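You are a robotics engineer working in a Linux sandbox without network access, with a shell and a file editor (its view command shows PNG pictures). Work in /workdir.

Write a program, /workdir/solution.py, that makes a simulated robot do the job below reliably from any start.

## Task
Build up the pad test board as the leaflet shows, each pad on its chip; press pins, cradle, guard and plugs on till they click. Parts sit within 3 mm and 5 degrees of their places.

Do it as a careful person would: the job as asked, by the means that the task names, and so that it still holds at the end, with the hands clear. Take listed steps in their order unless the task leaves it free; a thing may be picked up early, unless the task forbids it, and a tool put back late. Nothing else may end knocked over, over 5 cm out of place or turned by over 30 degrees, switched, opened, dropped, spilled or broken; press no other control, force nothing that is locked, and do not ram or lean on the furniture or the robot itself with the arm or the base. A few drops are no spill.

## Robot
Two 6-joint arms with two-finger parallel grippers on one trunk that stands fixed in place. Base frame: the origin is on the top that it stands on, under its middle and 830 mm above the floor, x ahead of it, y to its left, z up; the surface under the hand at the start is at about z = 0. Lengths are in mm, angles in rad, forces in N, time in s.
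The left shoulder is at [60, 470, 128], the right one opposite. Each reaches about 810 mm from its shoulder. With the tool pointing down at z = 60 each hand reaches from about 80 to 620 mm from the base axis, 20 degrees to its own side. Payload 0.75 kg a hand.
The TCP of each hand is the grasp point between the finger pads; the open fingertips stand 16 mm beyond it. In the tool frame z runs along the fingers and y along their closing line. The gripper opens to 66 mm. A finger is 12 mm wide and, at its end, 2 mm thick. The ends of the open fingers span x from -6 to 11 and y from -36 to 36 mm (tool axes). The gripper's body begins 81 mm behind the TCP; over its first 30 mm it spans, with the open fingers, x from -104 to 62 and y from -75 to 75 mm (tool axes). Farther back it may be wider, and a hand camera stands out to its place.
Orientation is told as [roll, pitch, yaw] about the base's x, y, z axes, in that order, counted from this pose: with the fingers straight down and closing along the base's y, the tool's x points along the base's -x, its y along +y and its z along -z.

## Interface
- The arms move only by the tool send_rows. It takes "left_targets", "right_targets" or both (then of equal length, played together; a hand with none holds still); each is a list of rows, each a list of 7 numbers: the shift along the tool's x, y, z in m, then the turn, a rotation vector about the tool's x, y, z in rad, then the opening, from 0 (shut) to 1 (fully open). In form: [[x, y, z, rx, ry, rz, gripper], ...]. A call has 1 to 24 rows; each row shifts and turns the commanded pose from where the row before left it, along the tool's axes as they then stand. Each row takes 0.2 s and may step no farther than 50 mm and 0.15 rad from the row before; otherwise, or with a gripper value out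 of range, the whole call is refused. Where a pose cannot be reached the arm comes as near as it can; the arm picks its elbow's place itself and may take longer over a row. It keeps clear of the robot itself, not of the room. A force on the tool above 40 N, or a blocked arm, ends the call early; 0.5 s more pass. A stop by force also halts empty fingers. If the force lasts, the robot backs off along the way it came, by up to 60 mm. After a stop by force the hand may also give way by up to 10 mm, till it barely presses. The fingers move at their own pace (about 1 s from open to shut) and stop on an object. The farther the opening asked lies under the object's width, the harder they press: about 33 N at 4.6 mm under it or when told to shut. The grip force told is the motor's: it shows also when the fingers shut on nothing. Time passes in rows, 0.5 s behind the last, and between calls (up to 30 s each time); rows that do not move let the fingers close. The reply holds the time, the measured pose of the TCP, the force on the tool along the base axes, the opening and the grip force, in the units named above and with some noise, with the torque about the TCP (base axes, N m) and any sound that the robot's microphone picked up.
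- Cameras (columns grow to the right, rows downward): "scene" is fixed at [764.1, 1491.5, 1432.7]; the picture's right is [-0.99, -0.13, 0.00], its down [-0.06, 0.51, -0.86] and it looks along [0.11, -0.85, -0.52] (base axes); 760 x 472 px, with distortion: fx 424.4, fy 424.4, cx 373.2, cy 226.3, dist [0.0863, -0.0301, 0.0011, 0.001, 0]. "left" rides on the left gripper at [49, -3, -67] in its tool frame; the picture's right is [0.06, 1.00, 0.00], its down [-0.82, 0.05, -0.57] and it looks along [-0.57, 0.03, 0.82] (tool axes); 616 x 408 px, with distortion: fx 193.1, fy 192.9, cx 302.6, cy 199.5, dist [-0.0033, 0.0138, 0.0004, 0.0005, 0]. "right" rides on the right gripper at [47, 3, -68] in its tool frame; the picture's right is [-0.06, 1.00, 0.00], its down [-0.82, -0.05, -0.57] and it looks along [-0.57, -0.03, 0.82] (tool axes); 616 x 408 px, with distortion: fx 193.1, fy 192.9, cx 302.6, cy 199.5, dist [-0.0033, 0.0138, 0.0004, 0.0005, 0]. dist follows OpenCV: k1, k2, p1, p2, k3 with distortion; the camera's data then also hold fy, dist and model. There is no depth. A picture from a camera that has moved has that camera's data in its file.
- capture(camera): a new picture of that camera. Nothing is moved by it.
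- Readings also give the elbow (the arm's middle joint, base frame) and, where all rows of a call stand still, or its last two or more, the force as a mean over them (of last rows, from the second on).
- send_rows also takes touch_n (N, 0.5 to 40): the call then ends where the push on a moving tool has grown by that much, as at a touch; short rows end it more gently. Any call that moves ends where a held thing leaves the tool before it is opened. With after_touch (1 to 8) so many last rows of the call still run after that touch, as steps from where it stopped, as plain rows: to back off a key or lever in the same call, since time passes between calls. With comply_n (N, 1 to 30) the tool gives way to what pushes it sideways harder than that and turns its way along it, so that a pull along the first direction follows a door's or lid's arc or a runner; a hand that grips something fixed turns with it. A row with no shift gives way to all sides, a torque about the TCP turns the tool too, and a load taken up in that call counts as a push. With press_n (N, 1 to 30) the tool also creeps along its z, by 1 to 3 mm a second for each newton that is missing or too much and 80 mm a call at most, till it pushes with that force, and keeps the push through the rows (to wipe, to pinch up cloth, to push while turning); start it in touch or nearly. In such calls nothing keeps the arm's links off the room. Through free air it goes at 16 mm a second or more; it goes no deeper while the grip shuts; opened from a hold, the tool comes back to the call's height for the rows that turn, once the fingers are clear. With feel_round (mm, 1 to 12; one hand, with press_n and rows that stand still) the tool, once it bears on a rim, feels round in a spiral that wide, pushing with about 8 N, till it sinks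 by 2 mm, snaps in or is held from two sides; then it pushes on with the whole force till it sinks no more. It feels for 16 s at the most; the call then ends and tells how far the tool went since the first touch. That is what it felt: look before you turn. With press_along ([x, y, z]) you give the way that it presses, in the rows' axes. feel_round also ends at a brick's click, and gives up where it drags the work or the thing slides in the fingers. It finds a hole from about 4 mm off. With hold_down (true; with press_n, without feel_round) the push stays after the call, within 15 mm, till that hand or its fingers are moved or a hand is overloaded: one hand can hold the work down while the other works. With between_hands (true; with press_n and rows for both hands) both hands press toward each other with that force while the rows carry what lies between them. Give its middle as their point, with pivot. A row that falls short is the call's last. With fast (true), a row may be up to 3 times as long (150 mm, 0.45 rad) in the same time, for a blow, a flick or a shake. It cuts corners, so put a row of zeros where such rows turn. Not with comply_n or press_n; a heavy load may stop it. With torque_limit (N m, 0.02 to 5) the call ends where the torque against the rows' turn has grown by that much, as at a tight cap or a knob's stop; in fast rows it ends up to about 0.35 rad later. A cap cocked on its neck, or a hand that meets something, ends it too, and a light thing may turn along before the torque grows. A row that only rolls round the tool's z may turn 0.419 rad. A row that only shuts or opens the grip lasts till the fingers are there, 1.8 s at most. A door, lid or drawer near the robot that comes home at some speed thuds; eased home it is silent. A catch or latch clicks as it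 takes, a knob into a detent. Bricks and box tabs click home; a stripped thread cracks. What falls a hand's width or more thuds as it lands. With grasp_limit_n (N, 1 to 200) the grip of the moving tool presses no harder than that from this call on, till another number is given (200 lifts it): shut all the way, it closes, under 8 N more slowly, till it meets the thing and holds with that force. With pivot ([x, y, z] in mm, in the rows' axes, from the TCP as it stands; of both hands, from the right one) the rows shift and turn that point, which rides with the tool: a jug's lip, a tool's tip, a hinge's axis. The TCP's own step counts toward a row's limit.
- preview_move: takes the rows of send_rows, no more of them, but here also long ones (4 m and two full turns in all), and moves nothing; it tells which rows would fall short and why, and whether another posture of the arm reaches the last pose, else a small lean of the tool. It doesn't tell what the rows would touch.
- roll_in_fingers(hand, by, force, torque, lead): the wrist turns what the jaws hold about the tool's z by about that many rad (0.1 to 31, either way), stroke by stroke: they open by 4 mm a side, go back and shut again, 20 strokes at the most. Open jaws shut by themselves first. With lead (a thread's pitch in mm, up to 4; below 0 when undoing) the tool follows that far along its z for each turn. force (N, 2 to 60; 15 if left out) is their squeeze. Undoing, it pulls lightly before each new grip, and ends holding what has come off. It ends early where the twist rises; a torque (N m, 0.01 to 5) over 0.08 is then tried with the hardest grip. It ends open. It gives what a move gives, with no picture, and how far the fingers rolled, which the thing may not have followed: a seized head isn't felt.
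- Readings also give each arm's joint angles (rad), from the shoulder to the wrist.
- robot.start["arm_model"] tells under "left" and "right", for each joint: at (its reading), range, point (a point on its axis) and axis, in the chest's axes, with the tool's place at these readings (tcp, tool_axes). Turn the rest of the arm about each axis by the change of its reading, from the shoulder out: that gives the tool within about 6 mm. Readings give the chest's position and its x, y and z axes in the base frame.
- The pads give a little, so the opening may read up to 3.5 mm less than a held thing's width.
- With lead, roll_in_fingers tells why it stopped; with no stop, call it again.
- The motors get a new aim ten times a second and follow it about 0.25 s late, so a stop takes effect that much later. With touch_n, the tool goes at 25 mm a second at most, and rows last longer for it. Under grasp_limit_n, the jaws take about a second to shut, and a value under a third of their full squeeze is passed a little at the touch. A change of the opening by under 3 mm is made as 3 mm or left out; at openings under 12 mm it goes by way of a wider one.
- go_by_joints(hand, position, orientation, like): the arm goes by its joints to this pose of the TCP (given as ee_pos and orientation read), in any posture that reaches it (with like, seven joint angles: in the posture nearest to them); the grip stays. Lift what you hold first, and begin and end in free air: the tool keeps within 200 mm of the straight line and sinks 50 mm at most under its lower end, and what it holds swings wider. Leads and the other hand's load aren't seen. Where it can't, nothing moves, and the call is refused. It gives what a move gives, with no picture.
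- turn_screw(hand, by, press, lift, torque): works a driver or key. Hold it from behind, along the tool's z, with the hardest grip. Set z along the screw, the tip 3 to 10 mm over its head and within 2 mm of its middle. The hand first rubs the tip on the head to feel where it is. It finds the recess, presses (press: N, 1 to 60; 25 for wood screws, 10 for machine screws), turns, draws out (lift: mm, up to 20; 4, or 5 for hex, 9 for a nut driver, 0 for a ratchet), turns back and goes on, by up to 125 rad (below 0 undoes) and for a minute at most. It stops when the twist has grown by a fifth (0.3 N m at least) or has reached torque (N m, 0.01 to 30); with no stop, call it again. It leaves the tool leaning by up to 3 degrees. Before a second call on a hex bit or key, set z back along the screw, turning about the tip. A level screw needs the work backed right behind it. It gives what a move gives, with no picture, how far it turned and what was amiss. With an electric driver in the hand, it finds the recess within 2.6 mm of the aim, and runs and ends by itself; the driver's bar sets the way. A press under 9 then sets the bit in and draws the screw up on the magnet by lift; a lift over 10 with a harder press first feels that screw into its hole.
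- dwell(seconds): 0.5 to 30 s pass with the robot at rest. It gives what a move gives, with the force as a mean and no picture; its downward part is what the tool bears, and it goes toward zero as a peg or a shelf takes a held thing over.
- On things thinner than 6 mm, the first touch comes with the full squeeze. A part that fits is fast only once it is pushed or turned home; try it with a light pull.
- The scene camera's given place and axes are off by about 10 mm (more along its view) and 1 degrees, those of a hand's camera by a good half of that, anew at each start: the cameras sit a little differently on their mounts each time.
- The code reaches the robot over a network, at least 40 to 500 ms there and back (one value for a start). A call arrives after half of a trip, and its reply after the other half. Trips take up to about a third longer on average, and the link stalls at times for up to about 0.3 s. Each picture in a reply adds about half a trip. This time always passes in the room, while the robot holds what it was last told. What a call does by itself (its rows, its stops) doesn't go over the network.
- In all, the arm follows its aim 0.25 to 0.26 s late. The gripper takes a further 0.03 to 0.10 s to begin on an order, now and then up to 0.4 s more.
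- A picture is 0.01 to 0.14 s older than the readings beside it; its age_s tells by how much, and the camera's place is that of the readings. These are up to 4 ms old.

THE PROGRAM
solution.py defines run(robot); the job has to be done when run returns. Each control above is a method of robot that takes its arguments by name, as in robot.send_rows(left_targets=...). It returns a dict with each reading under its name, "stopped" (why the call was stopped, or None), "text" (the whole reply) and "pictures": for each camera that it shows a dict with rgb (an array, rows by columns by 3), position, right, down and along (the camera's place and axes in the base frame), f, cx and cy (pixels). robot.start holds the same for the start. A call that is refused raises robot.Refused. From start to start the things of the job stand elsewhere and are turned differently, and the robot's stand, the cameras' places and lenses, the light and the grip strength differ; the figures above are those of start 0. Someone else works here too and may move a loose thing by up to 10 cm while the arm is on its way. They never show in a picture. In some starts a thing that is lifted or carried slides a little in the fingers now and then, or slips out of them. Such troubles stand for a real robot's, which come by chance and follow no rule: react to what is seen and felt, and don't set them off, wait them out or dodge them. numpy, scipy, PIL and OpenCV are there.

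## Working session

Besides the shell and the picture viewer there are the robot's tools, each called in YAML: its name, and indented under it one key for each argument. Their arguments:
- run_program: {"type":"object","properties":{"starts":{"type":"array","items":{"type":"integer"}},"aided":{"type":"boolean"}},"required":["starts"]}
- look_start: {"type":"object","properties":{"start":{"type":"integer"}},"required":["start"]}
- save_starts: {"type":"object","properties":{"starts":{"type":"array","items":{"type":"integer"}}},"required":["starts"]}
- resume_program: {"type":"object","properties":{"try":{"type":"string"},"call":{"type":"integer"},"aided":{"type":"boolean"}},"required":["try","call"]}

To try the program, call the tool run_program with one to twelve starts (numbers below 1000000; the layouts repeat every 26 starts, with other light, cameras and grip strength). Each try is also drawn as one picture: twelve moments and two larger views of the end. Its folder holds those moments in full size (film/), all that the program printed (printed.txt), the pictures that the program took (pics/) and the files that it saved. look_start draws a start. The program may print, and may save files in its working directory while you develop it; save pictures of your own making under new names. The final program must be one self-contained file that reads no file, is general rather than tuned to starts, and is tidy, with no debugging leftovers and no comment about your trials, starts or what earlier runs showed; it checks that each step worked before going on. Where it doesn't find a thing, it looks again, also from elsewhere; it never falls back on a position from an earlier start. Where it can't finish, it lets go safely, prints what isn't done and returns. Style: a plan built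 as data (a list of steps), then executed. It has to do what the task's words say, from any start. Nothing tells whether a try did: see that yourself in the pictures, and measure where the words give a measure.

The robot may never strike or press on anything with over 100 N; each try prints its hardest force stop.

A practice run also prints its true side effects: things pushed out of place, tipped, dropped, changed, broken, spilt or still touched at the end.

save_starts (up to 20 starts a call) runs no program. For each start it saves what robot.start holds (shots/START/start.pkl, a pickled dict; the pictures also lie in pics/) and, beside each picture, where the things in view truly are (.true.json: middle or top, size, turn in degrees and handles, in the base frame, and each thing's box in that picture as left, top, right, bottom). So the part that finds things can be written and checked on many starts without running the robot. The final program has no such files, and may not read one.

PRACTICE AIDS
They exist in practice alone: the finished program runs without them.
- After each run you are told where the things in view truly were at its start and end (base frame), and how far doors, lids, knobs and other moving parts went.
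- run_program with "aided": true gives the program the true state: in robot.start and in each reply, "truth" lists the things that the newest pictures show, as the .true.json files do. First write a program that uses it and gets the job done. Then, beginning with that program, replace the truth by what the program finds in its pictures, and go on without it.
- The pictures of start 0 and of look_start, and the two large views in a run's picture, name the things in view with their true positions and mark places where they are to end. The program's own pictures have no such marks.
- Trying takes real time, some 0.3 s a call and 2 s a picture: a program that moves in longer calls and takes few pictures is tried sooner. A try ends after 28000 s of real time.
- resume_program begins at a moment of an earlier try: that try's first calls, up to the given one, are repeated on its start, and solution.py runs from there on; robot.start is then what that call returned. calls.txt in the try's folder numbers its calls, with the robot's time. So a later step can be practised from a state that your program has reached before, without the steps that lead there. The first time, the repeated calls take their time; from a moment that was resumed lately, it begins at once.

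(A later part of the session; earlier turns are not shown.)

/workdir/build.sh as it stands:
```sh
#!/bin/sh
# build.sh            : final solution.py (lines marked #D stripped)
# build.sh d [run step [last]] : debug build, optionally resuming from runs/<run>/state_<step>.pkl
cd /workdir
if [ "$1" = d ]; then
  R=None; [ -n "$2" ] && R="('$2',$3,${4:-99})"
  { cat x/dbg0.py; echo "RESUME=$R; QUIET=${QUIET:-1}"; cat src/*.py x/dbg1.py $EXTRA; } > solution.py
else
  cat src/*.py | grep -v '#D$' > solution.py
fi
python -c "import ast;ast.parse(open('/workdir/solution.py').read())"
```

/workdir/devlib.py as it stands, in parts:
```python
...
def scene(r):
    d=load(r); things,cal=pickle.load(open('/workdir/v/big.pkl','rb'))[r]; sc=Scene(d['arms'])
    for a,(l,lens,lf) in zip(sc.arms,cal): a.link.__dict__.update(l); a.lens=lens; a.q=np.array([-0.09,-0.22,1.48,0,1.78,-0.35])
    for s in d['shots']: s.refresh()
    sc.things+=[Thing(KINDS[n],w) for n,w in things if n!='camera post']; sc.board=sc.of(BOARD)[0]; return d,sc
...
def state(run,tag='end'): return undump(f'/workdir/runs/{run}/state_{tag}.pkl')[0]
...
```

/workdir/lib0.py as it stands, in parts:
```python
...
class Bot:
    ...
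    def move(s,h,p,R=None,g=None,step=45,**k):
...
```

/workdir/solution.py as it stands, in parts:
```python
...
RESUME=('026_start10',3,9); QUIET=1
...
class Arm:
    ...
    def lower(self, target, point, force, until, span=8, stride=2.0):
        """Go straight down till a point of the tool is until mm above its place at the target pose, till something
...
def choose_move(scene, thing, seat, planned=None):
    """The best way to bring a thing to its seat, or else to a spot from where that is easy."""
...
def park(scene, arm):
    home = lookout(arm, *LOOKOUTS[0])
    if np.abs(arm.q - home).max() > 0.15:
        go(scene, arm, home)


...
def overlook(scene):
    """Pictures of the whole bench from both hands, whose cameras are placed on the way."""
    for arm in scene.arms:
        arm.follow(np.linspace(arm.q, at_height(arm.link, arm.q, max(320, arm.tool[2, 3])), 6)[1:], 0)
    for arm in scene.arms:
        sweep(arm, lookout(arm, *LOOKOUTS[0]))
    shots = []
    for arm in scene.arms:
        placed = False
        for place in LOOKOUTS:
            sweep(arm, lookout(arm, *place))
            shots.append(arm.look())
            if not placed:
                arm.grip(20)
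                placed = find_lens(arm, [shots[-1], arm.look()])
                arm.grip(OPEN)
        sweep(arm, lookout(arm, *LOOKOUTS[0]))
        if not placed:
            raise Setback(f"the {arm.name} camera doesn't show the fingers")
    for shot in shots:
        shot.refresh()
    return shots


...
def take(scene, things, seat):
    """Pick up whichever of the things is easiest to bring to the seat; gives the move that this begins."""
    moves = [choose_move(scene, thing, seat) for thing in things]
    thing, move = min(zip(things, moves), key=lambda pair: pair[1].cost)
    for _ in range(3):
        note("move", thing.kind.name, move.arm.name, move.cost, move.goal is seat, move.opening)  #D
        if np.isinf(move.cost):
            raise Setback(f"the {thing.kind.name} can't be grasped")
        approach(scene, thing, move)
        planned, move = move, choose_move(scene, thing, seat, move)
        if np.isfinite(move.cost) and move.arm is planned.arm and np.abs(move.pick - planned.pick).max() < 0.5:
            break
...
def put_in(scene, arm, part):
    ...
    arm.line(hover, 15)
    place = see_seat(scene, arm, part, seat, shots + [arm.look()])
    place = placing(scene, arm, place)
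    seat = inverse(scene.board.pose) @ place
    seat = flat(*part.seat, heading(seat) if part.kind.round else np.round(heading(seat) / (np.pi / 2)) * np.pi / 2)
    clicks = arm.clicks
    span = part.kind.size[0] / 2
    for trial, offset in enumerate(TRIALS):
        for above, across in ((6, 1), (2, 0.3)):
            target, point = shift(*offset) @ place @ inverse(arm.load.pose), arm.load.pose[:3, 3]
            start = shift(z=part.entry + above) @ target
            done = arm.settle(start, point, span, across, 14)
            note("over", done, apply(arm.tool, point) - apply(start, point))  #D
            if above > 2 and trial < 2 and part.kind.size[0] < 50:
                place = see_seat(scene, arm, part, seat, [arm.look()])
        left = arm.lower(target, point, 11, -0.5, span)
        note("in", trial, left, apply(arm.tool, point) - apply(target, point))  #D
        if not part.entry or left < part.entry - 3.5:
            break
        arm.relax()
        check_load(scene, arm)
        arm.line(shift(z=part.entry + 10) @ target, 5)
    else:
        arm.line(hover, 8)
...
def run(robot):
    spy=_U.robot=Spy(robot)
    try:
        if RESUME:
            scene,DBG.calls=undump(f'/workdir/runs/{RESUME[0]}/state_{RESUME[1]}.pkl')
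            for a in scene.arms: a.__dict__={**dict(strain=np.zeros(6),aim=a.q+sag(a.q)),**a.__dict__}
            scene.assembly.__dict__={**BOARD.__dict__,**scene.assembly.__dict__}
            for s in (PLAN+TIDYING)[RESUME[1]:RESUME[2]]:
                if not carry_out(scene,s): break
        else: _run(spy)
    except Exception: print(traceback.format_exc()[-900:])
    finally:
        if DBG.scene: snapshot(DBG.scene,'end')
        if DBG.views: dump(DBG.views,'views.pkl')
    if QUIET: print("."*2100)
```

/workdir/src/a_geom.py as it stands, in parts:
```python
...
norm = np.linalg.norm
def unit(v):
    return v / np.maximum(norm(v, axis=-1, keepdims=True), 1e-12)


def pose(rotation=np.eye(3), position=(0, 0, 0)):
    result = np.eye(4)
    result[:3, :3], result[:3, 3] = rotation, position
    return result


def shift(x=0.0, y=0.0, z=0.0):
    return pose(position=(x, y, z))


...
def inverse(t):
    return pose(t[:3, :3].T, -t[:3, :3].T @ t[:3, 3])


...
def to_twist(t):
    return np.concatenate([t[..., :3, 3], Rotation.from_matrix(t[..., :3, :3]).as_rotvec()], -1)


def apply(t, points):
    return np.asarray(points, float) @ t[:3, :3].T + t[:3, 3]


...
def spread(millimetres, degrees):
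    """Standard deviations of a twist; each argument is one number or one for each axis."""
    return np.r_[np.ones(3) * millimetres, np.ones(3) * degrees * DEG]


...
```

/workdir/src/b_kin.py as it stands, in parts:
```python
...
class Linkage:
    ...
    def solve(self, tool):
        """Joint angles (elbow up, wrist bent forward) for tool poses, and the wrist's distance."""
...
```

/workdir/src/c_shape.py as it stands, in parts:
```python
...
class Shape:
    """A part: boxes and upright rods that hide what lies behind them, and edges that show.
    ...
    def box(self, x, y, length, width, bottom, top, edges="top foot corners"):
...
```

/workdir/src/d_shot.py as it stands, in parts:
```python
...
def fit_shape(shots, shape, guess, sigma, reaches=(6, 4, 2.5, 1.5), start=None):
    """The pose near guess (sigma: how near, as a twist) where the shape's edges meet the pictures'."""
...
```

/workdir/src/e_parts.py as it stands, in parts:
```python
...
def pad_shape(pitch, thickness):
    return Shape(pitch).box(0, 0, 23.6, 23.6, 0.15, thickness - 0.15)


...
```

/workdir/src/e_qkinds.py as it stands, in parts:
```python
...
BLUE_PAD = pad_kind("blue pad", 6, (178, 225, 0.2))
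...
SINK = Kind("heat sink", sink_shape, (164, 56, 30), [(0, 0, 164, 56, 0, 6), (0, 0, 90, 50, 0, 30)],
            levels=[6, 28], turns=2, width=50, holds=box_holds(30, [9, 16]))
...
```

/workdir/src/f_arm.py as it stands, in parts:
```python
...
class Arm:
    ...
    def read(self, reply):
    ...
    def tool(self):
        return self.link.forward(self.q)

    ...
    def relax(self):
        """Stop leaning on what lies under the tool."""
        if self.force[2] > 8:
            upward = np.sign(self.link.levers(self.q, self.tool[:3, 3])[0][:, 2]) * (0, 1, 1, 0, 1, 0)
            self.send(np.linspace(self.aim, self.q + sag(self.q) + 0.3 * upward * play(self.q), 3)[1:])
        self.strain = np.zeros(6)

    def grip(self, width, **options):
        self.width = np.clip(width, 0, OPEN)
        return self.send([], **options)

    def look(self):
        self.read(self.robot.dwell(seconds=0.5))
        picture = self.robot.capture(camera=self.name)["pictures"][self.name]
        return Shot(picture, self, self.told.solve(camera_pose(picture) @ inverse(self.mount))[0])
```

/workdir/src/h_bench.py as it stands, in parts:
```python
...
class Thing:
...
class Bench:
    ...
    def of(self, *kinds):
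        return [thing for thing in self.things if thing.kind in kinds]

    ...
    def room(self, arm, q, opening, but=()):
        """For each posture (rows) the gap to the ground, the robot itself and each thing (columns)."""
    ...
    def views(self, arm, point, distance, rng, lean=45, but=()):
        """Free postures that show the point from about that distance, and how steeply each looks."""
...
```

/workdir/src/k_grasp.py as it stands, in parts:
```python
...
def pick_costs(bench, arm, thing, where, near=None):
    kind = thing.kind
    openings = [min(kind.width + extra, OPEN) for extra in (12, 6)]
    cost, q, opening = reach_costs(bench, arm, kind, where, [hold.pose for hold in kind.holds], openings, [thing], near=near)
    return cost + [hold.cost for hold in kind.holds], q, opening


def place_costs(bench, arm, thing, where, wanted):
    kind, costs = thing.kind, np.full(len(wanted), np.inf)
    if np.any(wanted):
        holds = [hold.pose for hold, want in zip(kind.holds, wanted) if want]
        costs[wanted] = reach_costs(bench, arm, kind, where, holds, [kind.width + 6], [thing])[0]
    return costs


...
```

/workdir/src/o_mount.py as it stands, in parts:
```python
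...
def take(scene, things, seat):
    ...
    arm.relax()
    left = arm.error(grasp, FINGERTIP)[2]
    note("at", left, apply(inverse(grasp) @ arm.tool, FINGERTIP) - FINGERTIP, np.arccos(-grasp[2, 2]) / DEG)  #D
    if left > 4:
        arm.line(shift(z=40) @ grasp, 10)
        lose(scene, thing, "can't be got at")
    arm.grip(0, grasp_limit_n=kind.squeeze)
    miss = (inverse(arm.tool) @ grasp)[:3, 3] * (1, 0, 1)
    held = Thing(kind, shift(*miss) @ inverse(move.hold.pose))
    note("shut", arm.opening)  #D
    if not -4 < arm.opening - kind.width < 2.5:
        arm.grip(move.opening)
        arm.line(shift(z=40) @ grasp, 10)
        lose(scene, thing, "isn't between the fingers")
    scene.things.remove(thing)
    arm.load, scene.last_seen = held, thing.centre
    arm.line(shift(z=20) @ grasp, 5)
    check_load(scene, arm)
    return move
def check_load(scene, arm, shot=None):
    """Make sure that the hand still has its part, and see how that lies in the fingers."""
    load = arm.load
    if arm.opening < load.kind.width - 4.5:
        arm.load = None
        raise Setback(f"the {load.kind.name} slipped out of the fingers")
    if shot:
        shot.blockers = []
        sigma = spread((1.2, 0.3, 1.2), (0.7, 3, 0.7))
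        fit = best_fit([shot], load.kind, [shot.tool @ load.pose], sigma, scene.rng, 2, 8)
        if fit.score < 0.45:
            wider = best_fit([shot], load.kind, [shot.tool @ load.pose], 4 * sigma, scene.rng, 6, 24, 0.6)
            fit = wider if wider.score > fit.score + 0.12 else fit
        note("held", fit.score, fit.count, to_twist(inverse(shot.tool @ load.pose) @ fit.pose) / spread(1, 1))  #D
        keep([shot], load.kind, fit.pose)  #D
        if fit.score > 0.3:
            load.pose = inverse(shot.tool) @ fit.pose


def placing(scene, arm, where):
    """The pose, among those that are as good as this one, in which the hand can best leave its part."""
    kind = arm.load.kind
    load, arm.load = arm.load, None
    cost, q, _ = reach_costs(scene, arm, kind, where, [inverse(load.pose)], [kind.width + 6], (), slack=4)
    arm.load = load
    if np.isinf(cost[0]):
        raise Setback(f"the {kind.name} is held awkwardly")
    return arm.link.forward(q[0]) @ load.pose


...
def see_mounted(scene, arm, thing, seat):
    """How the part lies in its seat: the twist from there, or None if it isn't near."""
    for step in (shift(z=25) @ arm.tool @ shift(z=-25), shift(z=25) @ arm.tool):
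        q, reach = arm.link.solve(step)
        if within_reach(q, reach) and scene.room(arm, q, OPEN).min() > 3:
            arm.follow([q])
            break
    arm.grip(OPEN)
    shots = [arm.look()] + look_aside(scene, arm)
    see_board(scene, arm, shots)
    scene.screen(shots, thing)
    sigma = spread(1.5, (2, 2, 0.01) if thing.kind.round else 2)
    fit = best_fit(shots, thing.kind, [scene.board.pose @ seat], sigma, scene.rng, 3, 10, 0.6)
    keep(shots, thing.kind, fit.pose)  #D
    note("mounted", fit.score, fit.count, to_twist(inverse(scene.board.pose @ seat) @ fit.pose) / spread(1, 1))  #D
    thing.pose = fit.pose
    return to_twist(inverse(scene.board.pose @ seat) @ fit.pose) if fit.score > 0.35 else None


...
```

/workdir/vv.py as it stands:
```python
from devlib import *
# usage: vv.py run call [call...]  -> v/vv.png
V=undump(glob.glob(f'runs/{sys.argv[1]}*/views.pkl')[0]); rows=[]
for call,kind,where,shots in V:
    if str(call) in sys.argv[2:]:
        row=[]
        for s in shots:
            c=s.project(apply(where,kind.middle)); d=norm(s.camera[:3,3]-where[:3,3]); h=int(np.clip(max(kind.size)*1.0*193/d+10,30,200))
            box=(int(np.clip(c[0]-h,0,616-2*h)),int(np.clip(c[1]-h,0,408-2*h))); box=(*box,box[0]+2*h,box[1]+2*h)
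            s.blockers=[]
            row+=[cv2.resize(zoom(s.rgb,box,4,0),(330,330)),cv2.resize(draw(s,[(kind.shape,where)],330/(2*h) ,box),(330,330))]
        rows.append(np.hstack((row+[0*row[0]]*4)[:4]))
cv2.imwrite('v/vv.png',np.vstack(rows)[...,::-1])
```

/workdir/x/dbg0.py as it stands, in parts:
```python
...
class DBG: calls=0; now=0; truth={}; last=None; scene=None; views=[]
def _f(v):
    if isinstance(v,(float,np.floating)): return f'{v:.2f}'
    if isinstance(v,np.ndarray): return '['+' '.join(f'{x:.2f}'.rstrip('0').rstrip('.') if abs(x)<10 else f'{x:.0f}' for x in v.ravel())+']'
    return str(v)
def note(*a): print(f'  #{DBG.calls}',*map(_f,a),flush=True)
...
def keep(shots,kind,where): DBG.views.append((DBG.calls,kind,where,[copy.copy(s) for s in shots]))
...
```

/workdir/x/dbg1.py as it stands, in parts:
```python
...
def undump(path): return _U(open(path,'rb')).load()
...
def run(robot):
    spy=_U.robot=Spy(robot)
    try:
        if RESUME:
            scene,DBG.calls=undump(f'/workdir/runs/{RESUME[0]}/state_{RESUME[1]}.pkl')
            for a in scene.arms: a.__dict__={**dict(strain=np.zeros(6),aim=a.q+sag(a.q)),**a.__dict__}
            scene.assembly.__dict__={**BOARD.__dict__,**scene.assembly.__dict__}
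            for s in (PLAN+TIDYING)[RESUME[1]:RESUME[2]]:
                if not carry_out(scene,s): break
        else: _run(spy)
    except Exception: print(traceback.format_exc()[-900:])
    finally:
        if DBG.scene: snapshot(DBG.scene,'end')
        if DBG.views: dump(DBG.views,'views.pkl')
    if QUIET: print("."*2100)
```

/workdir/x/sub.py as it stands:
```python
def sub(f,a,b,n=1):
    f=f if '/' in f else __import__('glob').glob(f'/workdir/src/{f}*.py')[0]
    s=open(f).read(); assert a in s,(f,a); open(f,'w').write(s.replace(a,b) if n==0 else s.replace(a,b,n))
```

View /workdir/v/vv.png

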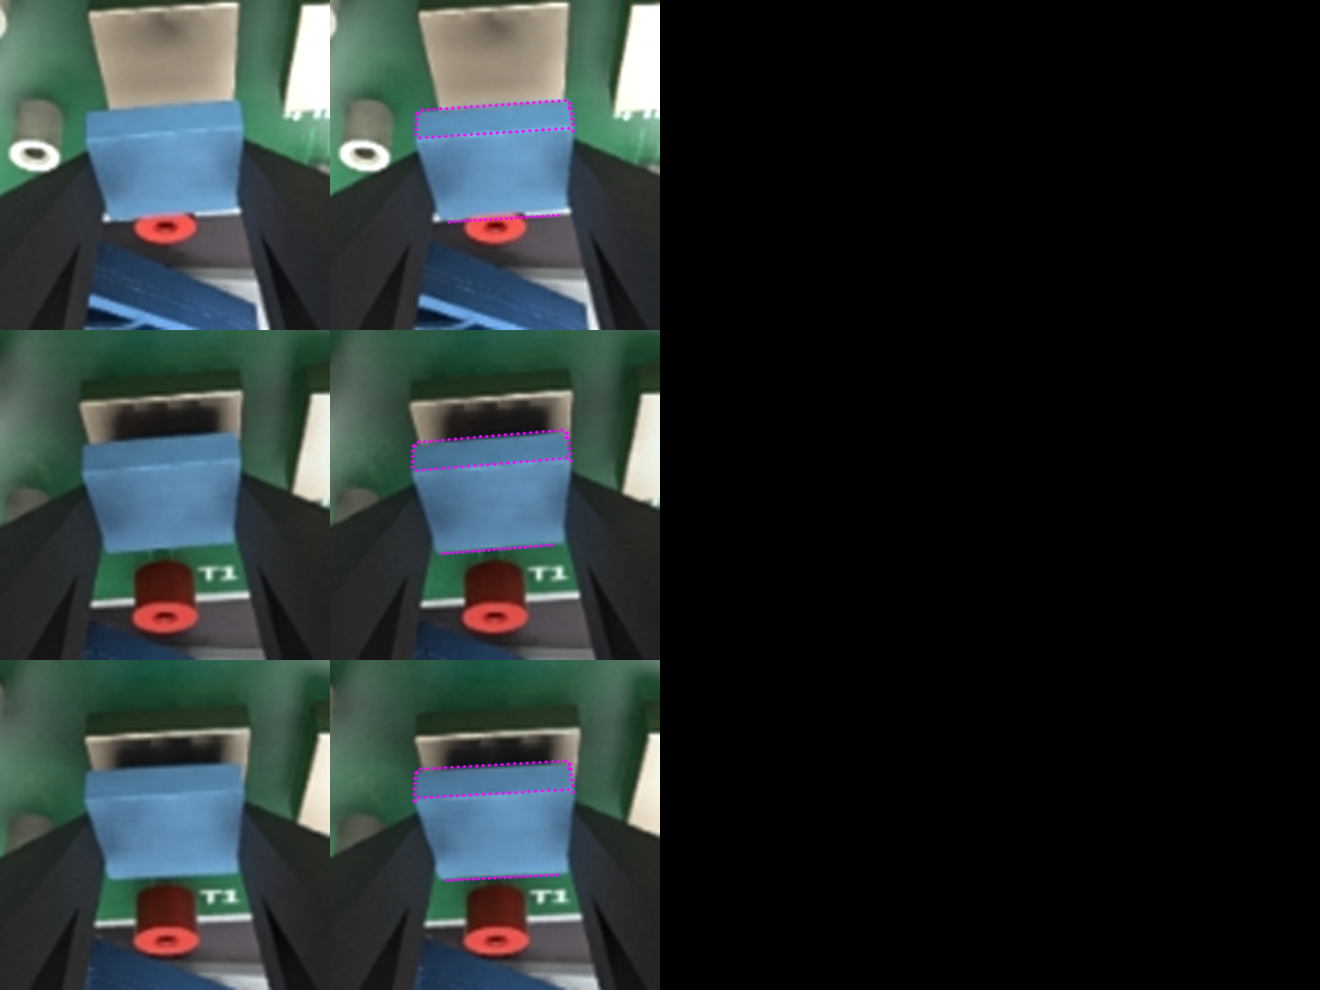

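```bash
cd /workdir; cat > t4.py <<'E'
from devlib import *
from devlib import _f
V=undump(glob.glob('runs/039*/views.pkl')[0])
print('nominal',[ (_f(inverse(h.pose)[:3,3]+inverse(h.pose)[:3,:3]@BLUE_PAD.middle),round(np.degrees(np.arccos(-h.pose[2,2])))) for h in BLUE_PAD.holds[:7]])
for call,kind,where,shots in V:
    if len(shots)==1:
        s=shots[0]; P=inverse(s.tool)@where; c=apply(P,kind.middle); los=unit(c-s.arm.lens[:3,3])
        out=[]
        for size in (23.2,23.6,24,24.4):
            sh=Shape(1.).box(0,0,size,size,(24-size)/2*.75,6-(24-size)/2*.75); s.blockers=[]
            f=fit_shape([s],sh,where,spread(5,5),(2,1.5,1.5,1.5)); out.append((apply(inverse(s.tool)@f.pose,kind.middle)-c)@los)
        print(call,_f(c),'tilt',_f(np.degrees(np.arccos(-P[2,2]))),'los',_f(los),'d',_f(norm(c-s.arm.lens[:3,3])),_f(np.array(out)))
E
python t4.py
```

```text
nominal [('[3.5 0 15]', 0), ('[3.37 0 16]', 8), ('[3.63 0 16]', 8), ('[3.25 0 16]', 16), ('[3.75 0 16]', 16), ('[3.13 0 17]', 24), ('[3.87 0 17]', 24)]
347 [4.64 0.11 16] tilt 22.71 los [-0.48 -0.04 0.87] d 92.49 [-1.82 -0.36 0.65 2.4]
362 [5.13 0.19 16] tilt 23.55 los [-0.48 -0.04 0.88] d 92.14 [-2.15 -0.04 4.16 6.99]
411 [4.68 0.01 16] tilt 24.55 los [-0.48 -0.04 0.88] d 92.77 [-1.5 -0.67 1.05 2.93]
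417 [4.69 -0.08 17] tilt 24.20 los [-0.48 -0.04 0.88] d 93.49 [-2.05 0.22 2.28 4.05]
456 [5.03 -0.03 15] tilt 25.60 los [-0.48 -0.04 0.88] d 91.92 [-1.14 -0.27 1.43 3.16]
461 [4.77 -0.11 16] tilt 23.66 los [-0.48 -0.04 0.88] d 92.81 [-1.89 0.37 2.78 6.4]
```

```bash
cd /workdir; python - <<'E'
exec(open('x/sub.py').read())
sub('o_mount','''    held = Thing(kind, shift(*miss) @ inverse(move.hold.pose))
''','''    held = Thing(kind, shift(*miss) @ inverse(move.hold.pose))
    held.seat = held.pose
''')
sub('o_mount','-4 < arm.opening - kind.width < 2.5','-4 < arm.opening - kind.width < 1.1')
sub('o_mount','''        note("held", fit.score, fit.count, to_twist(inverse(shot.tool @ load.pose) @ fit.pose) / spread(1, 1))  #D
        keep([shot], load.kind, fit.pose)  #D
        if fit.score > 0.3:
            load.pose = inverse(shot.tool) @ fit.pose
''','''        keep([shot], load.kind, fit.pose)  #D
        if fit.score > 0.3:
            load.pose = weigh_depth(arm, inverse(shot.tool) @ fit.pose)
        note("held", fit.score, fit.count, to_twist(inverse(shot.tool @ load.seat) @ fit.pose) / spread(1, 1), (inverse(load.seat) @ load.pose)[:3, 3])  #D


def weigh_depth(arm, seen):
    """One picture tells poorly how far off a small part is: there, trust the grasp unless the part has slid."""
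    load = arm.load
    middle = apply(seen, load.kind.head)
    line, slide = unit(middle - arm.lens[:3, 3]), middle - apply(load.seat, load.kind.head)
    doubt = 0.6 + np.square(np.cross(slide, line)).sum()
    blur = np.square(32 / load.kind.width)
    return shift(*-line * (slide @ line) * blur / (blur + doubt)) @ seen
''')
sub('o_mount','''    sigma = spread(1.5, (2, 2, 0.01) if thing.kind.round else 2)
''','''    sigma = spread((1.5, 1.5, 0.05), (0.1, 0.1, 0.01 if thing.kind.round else 2))
''')
sub('e_parts','box(0, 0, 23.6, 23.6, 0.15, thickness - 0.15)','box(0, 0, 23.8, 23.8, 0.1, thickness - 0.1)')
E
./build.sh d 026_start10 3 11
```

```text
(no output)
```

resume_program:
  try: "runs/026_start10"
  call: 325
  aided: true

```text
start 10: the program ran to its end; ended at 1051 s after 273 calls; force stops 0; side effects: none; picture: runs/040_start10/film.png
truly, at the start (base frame, mm): pad test board middle [400.0, 74.0, 22.0], turned 143.0 degrees; gap pad middle [243.0, -132.0, 19.0], turned 46.0 degrees; gap pad middle [288.0, -85.0, 18.0], turned 46.0 degrees; gap pad middle [198.0, -179.0, 20.0], turned 46.0 degrees; heat sink middle [187.0, -79.0, 23.0], turned 46.0 degrees; cooling fan middle [678.0, 358.0, 17.0], turned 171.0 degrees; cooling fan middle [436.0, 260.0, 18.0], turned 134.0 degrees; push pin middle [149.0, -214.0, 8.0], turned -168.0 degrees; push pin middle [8.0, -118.0, 6.0], turned 159.0 degrees; fan cradle middle [529.0, 151.0, 20.0], turned -86.0 degrees; fan guard middle [664.0, 232.0, 15.0], turned 132.0 degrees; sensor plug middle [470.0, 221.0, 14.0], turned -126.0 degrees; sensor plug middle [587.0, 444.0, 14.0], turned -84.0 degrees; sensor plug middle [627.0, 388.0, 14.0], turned 177.0 degrees; heat sink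 board middle [196.0, -87.0, 13.0], turned 46.0 degrees; test board leaflet middle [158.0, 253.0, 133.0], turned 39.0 degrees
truly, at the end (base frame, mm): pad test board middle [400.0, 74.0, 22.0], turned 143.0 degrees; gap pad middle [422.0, 42.0, 29.0], turned -37.0 degrees; gap pad middle [397.0, 62.0, 30.0], turned 53.0 degrees; gap pad middle [365.0, 84.0, 28.0], turned 144.0 degrees; heat sink middle [187.0, -79.0, 23.0], turned 46.0 degrees; cooling fan middle [678.0, 358.0, 17.0], turned 171.0 degrees; cooling fan middle [436.0, 260.0, 18.0], turned 134.0 degrees; push pin middle [149.0, -214.0, 8.0], turned -168.0 degrees; push pin middle [8.0, -118.0, 6.0], turned 159.0 degrees; fan cradle middle [529.0, 151.0, 20.0], turned -86.0 degrees; fan guard middle [664.0, 232.0, 15.0], turned 132.0 degrees; sensor plug middle [470.0, 221.0, 14.0], turned -126.0 degrees; sensor plug middle [587.0, 444.0, 14.0], turned -84.0 degrees; sensor plug middle [627.0, 388.0, 14.0], turned 177.0 degrees; heat sink board middle [196.0, -87.0, 13.0], turned 46.0 degrees; fan board middle [556.0, 291.0, 13.0], turned 42.0 degrees
truly, parts that move: seventh island drawer slides from 0 (shut) to 360 (open) mm: 0 at the start, 0 to 0 on the way, 0 at the end
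.04 0.09]
  #597 ok 104s
== [6] set the heat sink on the pads call 597 t=1045
  #597 move heat sink left inf True 62
set the heat sink on the pads: the heat sink can't be grasped
  #598 move heat sink left inf True 62
set the heat sink on the pads: the heat sink can't be grasped
  #598 move heat sink left inf True 62
set the heat sink on the pads: the heat sink can't be grasped
  #598 FAILED 12s
.................................................................................................................................................................................................................................................................................................................................................................................................................................................................................................................................................................................................................................................................................................................................................................................................................................................................................................................................................................................................................................................................................................................................................................................................................................................................................................................................................................................................................................................................................................................................................................................................................................................................................................................................................................................................................................................................................................................................................................................................................................................................................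...................................................................................................
```

```bash
cd /workdir; cat runs/040_start10/printed.txt | cut -c1-160 | head -70; cat > t4.py <<'E'
from devlib import *
from devlib import _f
sc=state('040_start10',6); th=sc.of(SINK)[0]; seat=sc.board.pose@shift(0,12,31.6)
print(th.pose, [ (t.kind.name,_f(t.centre)) for t in sc.things])
for arm in sc.arms:
    print(arm.name,_f(arm.q),_f(pick_costs(sc,arm,th,th.pose)[0]),_f(place_costs(sc,arm,th,seat,np.ones(len(SINK.holds),bool))))
E
python t4.py
```

```text
== [3] lay the blue pad on its chip call 325 t=0
  #325 move blue pad right 0.66 True 36
  #333 approach blue pad [0.83]
  #333   truth blue pad [237 -130 20] err [-5.98 1.69 0.9] tilt 1 
  #340 at 0.04 [0.33 -0.36 -0.2] 25.04
  #341 shut 23.00
  #349 held 0.79 78 [-1.75 0.04 0.93 -0.16 0.79 0.01] [-0.64 -0.01 0.09]
  #349 board 0.68 1016 [0.59 -0.82 0.4 0.16 -0.15 0.08]
  #353 over True [-0.28 -0.16 -0.53]
  #355 held 0.89 81 [-0.98 -0.09 0.19 -0.39 -1.09 0.26] [-0.47 -0.11 -0.19]
  #355 board 0.68 443 [-0.12 0.16 -0.09 0.03 -0.06 -0.27]
  #363 over True [-0.01 0.21 -0.12]
  #367 in 0 -0.33 [-0.08 -0.41 -0.33]
  #377 board 0.77 1421 [0.28 -0.23 -0.26 -0.14 0.08 0.25]
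  #377 mounted 0.81 222 [-0.31 -0.96 -0 -0.01 -0.03 -0.6]
  #377 ok 50s
== [4] lay the pink pad on its chip call 377 t=764
  #377 move pink pad right 0.76 True 36
  #385 approach pink pad [0.88]
  #385   truth pink pad [283 -83 19] err [-4.95 1.69 0.82] tilt 0 
  #397 at 0.39 [-0.68 -0.11 -0.12] 24.32
  #398 shut 23.00
  #407 held 0.68 84 [-2.08 -0.01 0.95 0.4 1.14 -0.37] [-0.92 -0.06 0.04]
  #407 board 0.62 1305 [-0.15 0.19 0.46 0.17 -0.04 0.08]
  #411 over True [-0.34 -0.42 0.09]
  #413 held 0.77 86 [-2 -0.07 0.67 0.14 -0.57 -0.23] [-1.04 -0.11 -0.08]
  #413 board 0.63 649 [-0.32 0.17 -0.16 0.05 -0.15 0.1]
  #427 over False [-0.5 -0.97 -1.82]
  #429 in 0 -0.56 [0.97 0.78 -0.56]
  #438 board 0.71 1749 [0.39 -0.48 -0.11 -0.2 0.17 -0.14]
  #438 mounted 0.83 213 [1.56 -1.74 0.03 0.01 -0.05 0.49]
lay the pink pad on its chip: the pink pad doesn't sit right
  #439 move pink pad right 2.19 True 30
  #446 approach pink pad [0.84]
  #446   truth pink pad [389 67 30] err [-5.37 2.73 0.26] tilt 1 
  #452 at 0.06 [0.44 0.23 -0.27] 25.27
  #453 shut 23.00
  #461 held 0.59 81 [-1.11 0.12 1.29 0.15 -1.01 -0.3] [-0.15 0.08 0.56]
  #461 board 0.63 1297 [-0.11 0.22 0.27 0.07 -0.1 0.12]
  #464 over True [0.02 -0.84 0.71]
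  #466 held 0.75 83 [-0.27 -0.15 -0.33 0.02 -0.94 0.08] [-0.25 -0.16 -0.34]
  #466 board 0.65 623 [-0.36 -0.07 -0.22 0.12 -0.05 -0.03]
  #475 over True [0 -0.27 -0.07]
  #477 in 0 -0.37 [0.56 0.26 -0.37]
  #487 board 0.71 1774 [0.24 0.05 -0.47 -0.27 0.23 -0.18]
  #487 mounted 0.84 213 [1.43 -1.66 0.03 0.01 -0.04 -0.3]
  #487 ok 115s
== [5] lay the yellow pad on its chip call 487 t=904
  #487 move yellow pad right 0.65 True 36
  #495 approach yellow pad [0.9]
  #495   truth yellow pad [193 -178 22] err [-5.19 1.08 2.39] tilt 0 
  #501 at 0.14 [-0.1 0.27 -0.11] 24.36
  #502 shut 23.40
  #511 held 0.85 80 [1.29 -0.05 -0.87 0.5 -1.71 -0.17] [0.42 -0 -0.21]
  #511 board 0.57 1424 [0.22 0.04 0.57 0.2 -0.04 0.08]
  #513 over True [0.41 -0.84 0.99]
  #515 held 0.87 81 [1.25 -0.03 -0.88 0.77 -1.89 -0.24] [0.4 0 -0.24]
  #515 board 0.54 695 [-0.47 0.26 0.21 0.13 -0.09 0.17]
  #527 over True [-0.03 -0.16 0.58]
  #532 in 0 0.30 [0.56 0.53 0.3]
  #542 board 0.62 2040 [0.32 -0.51 -0.55 -0.43 -0 0.05]
  #542 mounted 0.85 234 [2.26 -1.3 0 -0.01 -0.07 0.12]
lay the yellow pad on its chip: the yellow pad doesn't sit right
  #543 move yellow pad right 1.49 True 30
  #550 approach yellow pad [0.84]
  #550   truth yellow pad [360 89 28] err [-5.79 2.89 -0.14] tilt 1 
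  #556 at 0.49 [-0.13 -0.65 -0.47] 25.32
  #557 shut 23.40
  #565 held 0.83 78 [-2.48 0.02 1.11 0.6 2.53 -0.31] [-1.14 -0.05 0.1]
  #565 board 0.55 1441 [-0.05 0.44 0.55 0.28 -0.16 0.01]
[[  0.69  -0.72  -0.   182.32]
 [  0.72   0.69   0.   -78.18]
 [ -0.    -0.01   1.     9.28]
 [  0.     0.     0.     1.  ]] [('camera post', '[0 0 400]'), ("robot's foot", '[60 470 7]'), ("robot's foot", '[60 -470 7]'), ('board', '[394 76 22]'), ('sign', '[630 650 55]'), ('leaflet', '[178 672 132]'), ('heat sink tray', '[191 -86 13]'), ('fan tray', '[549 292 13]'), ('heat sink', '[182 -78 24]'), ('cradle', '[523 152 19]'), ('guard', '[659 233 14]'), ('red plug', '[463 222 15]'), ('orange plug', '[621 389 14]'), ('pin', '[51 -56 9.47]'), ('pin', '[143 -213 11]'), ('pin', '[168 44 15]'), ('pin', '[3.33 -117 7.39]'), ('white plug', '[581 445 16]'), ('blue pad', '[416 45 29]'), ('pink pad', '[387 66 30]'), ('yellow pad', '[358 88 28]')]
left [-0.09 -0.23 1.52 -0 1.72 -0.33] [inf inf inf inf inf inf inf inf inf inf inf inf inf inf inf inf inf inf inf inf inf inf inf inf inf inf] [inf inf inf inf inf inf inf inf inf inf inf inf inf inf inf inf inf inf inf inf inf inf inf inf inf inf]
right [1.19 0.78 0.8 -0.15 1.16 0.25] [0 0.05 0.06 0.2 0.21 0.44 0.48 0.78 1.05 1.21 1.57 1.97 2.18 0.5 0.55 0.56 0.7 0.71 0.94 0.97 1.28 1.5 1.72 2.06 2.57 2.66] [inf inf inf inf inf inf inf inf inf inf inf inf inf inf inf inf inf inf inf inf inf inf inf inf inf inf]
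```

```bash
cd /workdir; cat > t4.py <<'E'
from devlib import *
from devlib import _f
sc=state('040_start10',6); th=sc.of(SINK)[0]; seat=sc.board.pose@shift(0,12,31.6)
arm=sc.arms[1]
for h in SINK.holds[:3]:
  for t in SINK.turns:
    q,r=arm.link.solve(seat@t@h.pose); print(_f(q),r,_f(sc.room(arm,q,56,[th])[0]))
E
python t4.py; tail -22 runs/040_start10/printed.txt | cut -c1-150 | head -12; python vv.py 040 438 487 542 597
```

```text
[1.03 1.18 0.19 -0.03 1.75 -1.5] 642.7602659202508 [14 60 60 60 60 5.66 60 60 60 60 60 60 60 60 60 60 60 60 60 16 1.66 21]
[1.02 1.18 0.19 -0.03 1.75 1.63] 639.2249347637758 [14 60 60 60 60 6.31 60 60 60 60 60 60 60 60 60 60 60 60 60 16 2.31 22]
[1.08 1.18 0.19 -0.17 1.76 -1.48] 645.6001116330508 [13 60 60 60 60 5.26 60 60 60 60 60 60 60 60 60 60 60 60 60 13 1.26 23]
[0.98 1.18 0.19 0.11 1.74 1.62] 637.2000799090271 [15 60 60 60 60 6.77 60 60 60 60 60 60 60 60 60 60 60 60 60 18 2.77 19]
[0.99 1.18 0.19 0.11 1.74 -1.52] 640.6234603098652 [14 60 60 60 60 6.1 60 60 60 60 60 60 60 60 60 60 60 60 60 18 2.1 19]
[1.07 1.18 0.19 -0.17 1.76 1.65] 641.968866708617 [14 60 60 60 60 5.86 60 60 60 60 60 60 60 60 60 60 60 60 60 13 1.86 24]
  #550   truth yellow pad [360 89 28] err [-5.79 2.89 -0.14] tilt 1 
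  #556 at 0.49 [-0.13 -0.65 -0.47] 25.32
  #557 shut 23.40
  #565 held 0.83 78 [-2.48 0.02 1.11 0.6 2.53 -0.31] [-1.14 -0.05 0.1]
  #565 board 0.55 1441 [-0.05 0.44 0.55 0.28 -0.16 0.01]
  #570 over True [0.06 -0.01 -0.95]
  #572 held 0.86 81 [-1.29 -0.17 0.11 0.66 0.17 -0.28] [-0.76 -0.19 -0.29]
  #572 board 0.54 677 [-0.25 0.29 0.04 0.4 0.21 -0.02]
  #586 over False [-1 -0.54 -1.56]
  #588 in 0 -0.23 [0.85 -0.91 -0.23]
  #597 board 0.62 2028 [0.31 -0.36 -0.5 -0.63 -0.08 0]
  #597 mounted 0.85 235 [-0.14 -1.9 0.02 -0.03 -0.04 0.09]
```

View /workdir/v/vv.png

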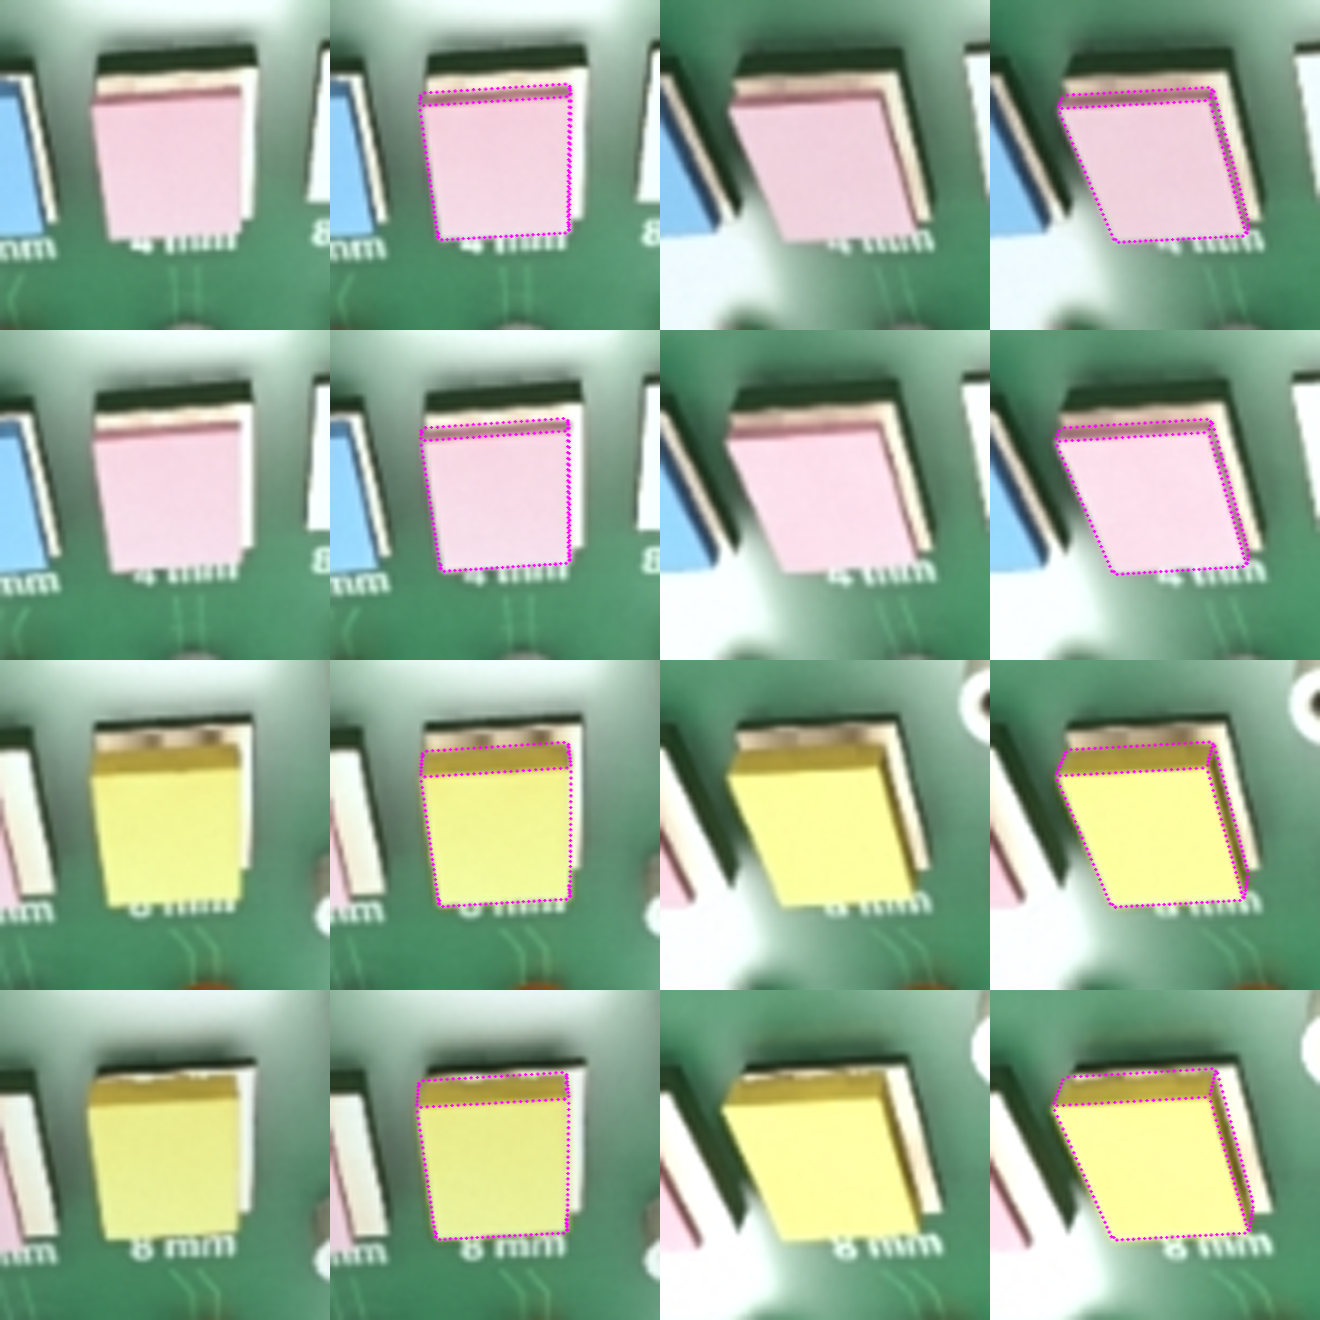

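```bash
cd /workdir; cat > x/e1.py <<'E'
def probe(scene,arm,tag,kind,where):
    s=arm.look(); s.blockers=[(kind.shape,where)]
    b=fit_shape([s],scene.assembly.shape,scene.board.pose,spread(2,1),(4,3,2,1.5,1.5))
    s.blockers=[]; f=fit_shape([s],kind.shape,s.tool@arm.load.pose if arm.load else where,spread(1,1),(3,2,1.5))
    keep([s],kind,f.pose)
    note('PROBE',tag,'read',(inverse(where)@s.tool@HP[0])[:3,3],'board seen',to_twist(inverse(scene.board.pose)@b.pose)/spread(1,1),'true hand',(inverse(b.pose@inverse(scene.board.pose)@where)@s.tool@HP[0])[:3,3],'part in hand',(inverse(s.tool@HP[0])@f.pose)[:3,3],arm.force,arm.opening)
HP=[0]
def release(scene, arm, where):
    thing = Thing(arm.load.kind, where); HP[0]=arm.load.pose; k=thing.kind
    probe(scene,arm,'down',k,where)
    arm.relax(); probe(scene,arm,'relax',k,where)
    arm.grip(arm.opening + 7, grasp_limit_n=200); probe(scene,arm,'open',k,where)
    arm.load = None
    scene.things.append(thing)
    arm.line(shift(z=5) @ arm.tool, 5); probe(scene,arm,'up5',k,where)
    arm.line(shift(z=17) @ arm.tool, 5); probe(scene,arm,'up22',k,where)
    return thing
ATTEMPTS=1
E
EXTRA=x/e1.py ./build.sh d 040_start10 4 6
```

```text
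(no output)
```

resume_program:
  try: "runs/040_start10"
  call: 377
  aided: true

```text
start 10: the program ran to its end; ended at 923 s after 126 calls; force stops 0; side effects: none; picture: runs/041_start10/film.png
truly, at the start (base frame, mm): pad test board middle [400.0, 74.0, 22.0], turned 143.0 degrees; gap pad middle [243.0, -132.0, 19.0], turned 46.0 degrees; gap pad middle [288.0, -85.0, 18.0], turned 46.0 degrees; gap pad middle [198.0, -179.0, 20.0], turned 46.0 degrees; heat sink middle [187.0, -79.0, 23.0], turned 46.0 degrees; cooling fan middle [678.0, 358.0, 17.0], turned 171.0 degrees; cooling fan middle [436.0, 260.0, 18.0], turned 134.0 degrees; push pin middle [149.0, -214.0, 8.0], turned -168.0 degrees; push pin middle [8.0, -118.0, 6.0], turned 159.0 degrees; fan cradle middle [529.0, 151.0, 20.0], turned -86.0 degrees; fan guard middle [664.0, 232.0, 15.0], turned 132.0 degrees; sensor plug middle [470.0, 221.0, 14.0], turned -126.0 degrees; sensor plug middle [587.0, 444.0, 14.0], turned -84.0 degrees; sensor plug middle [627.0, 388.0, 14.0], turned 177.0 degrees; heat sink board middle [196.0, -87.0, 13.0], turned 46.0 degrees; test board leaflet middle [158.0, 253.0, 133.0], turned 39.0 degrees
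truly, at the end (base frame, mm): pad test board middle [400.0, 74.0, 22.0], turned 143.0 degrees; gap pad middle [422.0, 42.0, 29.0], turned -37.0 degrees; gap pad middle [394.0, 62.0, 30.0], turned 53.0 degrees; gap pad middle [365.0, 85.0, 28.0], turned 143.0 degrees; heat sink middle [187.0, -79.0, 23.0], turned 46.0 degrees; cooling fan middle [678.0, 358.0, 17.0], turned 171.0 degrees; cooling fan middle [436.0, 260.0, 18.0], turned 134.0 degrees; push pin middle [149.0, -214.0, 8.0], turned -168.0 degrees; push pin middle [8.0, -118.0, 6.0], turned 159.0 degrees; fan cradle middle [529.0, 151.0, 20.0], turned -86.0 degrees; fan guard middle [664.0, 232.0, 15.0], turned 132.0 degrees; sensor plug middle [470.0, 221.0, 14.0], turned -126.0 degrees; sensor plug middle [587.0, 444.0, 14.0], turned -84.0 degrees; sensor plug middle [627.0, 388.0, 14.0], turned 177.0 degrees; heat sink board middle [196.0, -87.0, 13.0], turned 46.0 degrees; fan board middle [556.0, 291.0, 13.0], turned 42.0 degrees
truly, parts that move: seventh island drawer slides from 0 (shut) to 360 (open) mm: 0 at the start, 0 to 0 on the way, 0 at the end
25 -0.07 0.02 -0.02] true hand [0.34 -0.09 5.54] part in hand [-0.34 -0.62 -4.74] [3.6 6.6 -5.8] 30.00
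  #496 PROBE up22 read [-0.82 -0.51 21] board seen [-0.16 -0.06 0.07 -0.09 -0.13 0.04] true hand [-0.79 -0.23 21] part in hand [1.21 -0.36 -20] [1.7 0.8 -6.2] 30.00
  #503 board 0.63 1983 [0.11 -0.43 -0.16 -0.29 -0.05 0.1]
  #503 mounted 0.83 234 [0.9 -1.04 0.03 -0.02 -0.06 -0.51]
  #503 ok 63s
....................................................................................................................................................................................................................................................................................................................................................................................................................................................................................................................................................................................................................................................................................................................................................................................................................................................................................................................................................................................................................................................................................................................................................................................................................................................................................................................................................................................................................................................................................................................................................................................................................................................................................................................................................................................................................................................................................................................................................................................................................................................................................................................................................................................
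```

```bash
cd /workdir; grep -E "PROBE|over|in 0|mounted|board 0" runs/041_start10/printed.txt | cut -c1-200
```

```text
  #401 board 0.62 1296 [-0.35 0.54 0.45 0.19 -0.11 0.24]
  #404 over True [0.36 -0.79 0.08]
  #406 board 0.64 634 [-0.14 -0.24 -0.02 0.03 -0.08 -0.07]
  #410 over True [-0.12 -0.17 -0.3]
  #414 in 0 0.53 [-0.35 -0.8 0.53]
  #416 PROBE down read [0.46 -0.94 0.22] board seen [0.03 -0.11 -0.23 -0.05 -0.09 0.01] true hand [0.37 -0.92 0.47] part in hand [-0.81 0.16 0.44] [-7.4 -11 13] 23.00
  #419 PROBE relax read [0.21 -1.29 0.45] board seen [0.09 -0.05 -0.1 -0.05 -0.01 -0.05] true hand [0.18 -1.38 0.57] part in hand [-0.63 0.1 0.33] [7.7 15 -1.3] 23.00
  #422 PROBE open read [-0.57 -2.56 1.08] board seen [0.01 0.38 0.09 0 0.03 -0.15] true hand [-0.19 -2.62 0.99] part in hand [-1.19 1.44 -0.29] [-1.7 -4 -4] 30.00
  #425 PROBE up5 read [-1.9 -2.57 4.64] board seen [0.26 0.21 -0.11 0 -0.01 0.01] true hand [-1.69 -2.83 4.75] part in hand [0.82 1.54 -4.53] [1.5 0.8 -7.3] 30.00
  #428 PROBE up22 read [-2.95 -2.33 21] board seen [0.21 -0.28 0.08 -0.01 -0.07 0.05] true hand [-3.22 -2.47 21] part in hand [2.04 1.26 -20] [-0.4 -0.9 -7.1] 30.00
  #435 board 0.73 1782 [0.28 -0.24 -0.49 -0.25 0.27 -0.24]
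  #435 mounted 0.86 214 [-0.73 -1.98 0.02 -0.01 -0.01 0.22]
  #459 board 0.59 1422 [0.03 0.07 0.29 0.18 -0.12 0.17]
  #465 over True [-0.35 0.36 0.26]
  #467 board 0.57 686 [-0.23 0.61 0.2 0.09 -0.02 -0.05]
  #477 over True [0.06 0.24 -0.48]
  #482 in 0 0.08 [-0.05 -0.22 0.08]
  #484 PROBE down read [1.24 -0.78 -0.06] board seen [0.01 -0.02 -0.07 -0.05 0.02 -0.09] true hand [1.18 -0.81 0.03] part in hand [-0.58 0.01 0.36] [4.2 8.2 20] 23.00
  #487 PROBE relax read [0.6 -0.98 0.72] board seen [-0.07 0.1 0.24 -0.03 0.04 -0.07] true hand [0.68 -0.94 0.51] part in hand [-0.68 0.03 0.43] [-2 -3.4 -3.5] 23.00
  #490 PROBE open read [0.63 -0.25 1.04] board seen [0.01 0.07 0.14 0.04 0.08 -0.11] true hand [0.61 -0.31 0.93] part in hand [-0.49 -0.56 -0.23] [3.1 8.4 -0.8] 30.00
  #493 PROBE up5 read [0.3 -0.24 5.76] board seen [-0.16 0.01 0.25 -0.07 0.02 -0.02] true hand [0.34 -0.09 5.54] part in hand [-0.34 -0.62 -4.74] [3.6 6.6 -5.8] 30.00
  #496 PROBE up22 read [-0.82 -0.51 21] board seen [-0.16 -0.06 0.07 -0.09 -0.13 0.04] true hand [-0.79 -0.23 21] part in hand [1.21 -0.36 -20] [1.7 0.8 -6.2] 30.00
  #503 board 0.63 1983 [0.11 -0.43 -0.16 -0.29 -0.05 0.1]
  #503 mounted 0.83 234 [0.9 -1.04 0.03 -0.02 -0.06 -0.51]
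```

```bash
cd /workdir; python - <<'E'
exec(open('x/sub.py').read())
sub('o_mount','((6, 1), (2, 0.3))','((6, 1), (1.3, 0.35))')
sub('o_mount','left = arm.lower(target, point, 11, -0.5, span)','left = part.entry and arm.lower(target, point, 11, -0.5, span)')
sub('o_mount','''    moves = [choose_move(scene, thing, seat) for thing in things]
''','''    for arm in scene.arms:
        park(scene, arm)
    moves = [choose_move(scene, thing, seat) for thing in things]
''')
E
./build.sh d 041_start10 end; sed -i "s/RESUME=('041_start10',end,99)/RESUME=('041_start10',6,12)/; s#state_{RESUME\[1\]}.pkl#state_end.pkl#" solution.py; grep -n RESUME solution.py; tail -2 runs/041_start10/calls.txt
```

```text
22:RESUME=('041_start10',6,12); QUIET=1
2197:        if RESUME:
2198:            scene,DBG.calls=undump(f'/workdir/runs/{RESUME[0]}/state_end.pkl')
2201:            for s in (PLAN+TIDYING)[RESUME[1]:RESUME[2]]:
502 922.4 s dwell
503 922.6 s capture
```

```bash
cd /workdir; python - <<'E'
s=open('x/dbg1.py').read()
s=s.replace("""scene,DBG.calls=undump(f'/workdir/runs/{RESUME[0]}/state_{RESUME[1]}.pkl')""","""f=f'/workdir/runs/{RESUME[0]}/state_{RESUME[1]}.pkl'; scene,DBG.calls=undump(f if os.path.exists(f) else f'/workdir/runs/{RESUME[0]}/state_end.pkl')""")
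s=s.replace('''print("."*2100)''','''print("."*1990)''')
open('x/dbg1.py','w').write(s)
E
./build.sh d 041_start10 6 12
```

```text
(no output)
```

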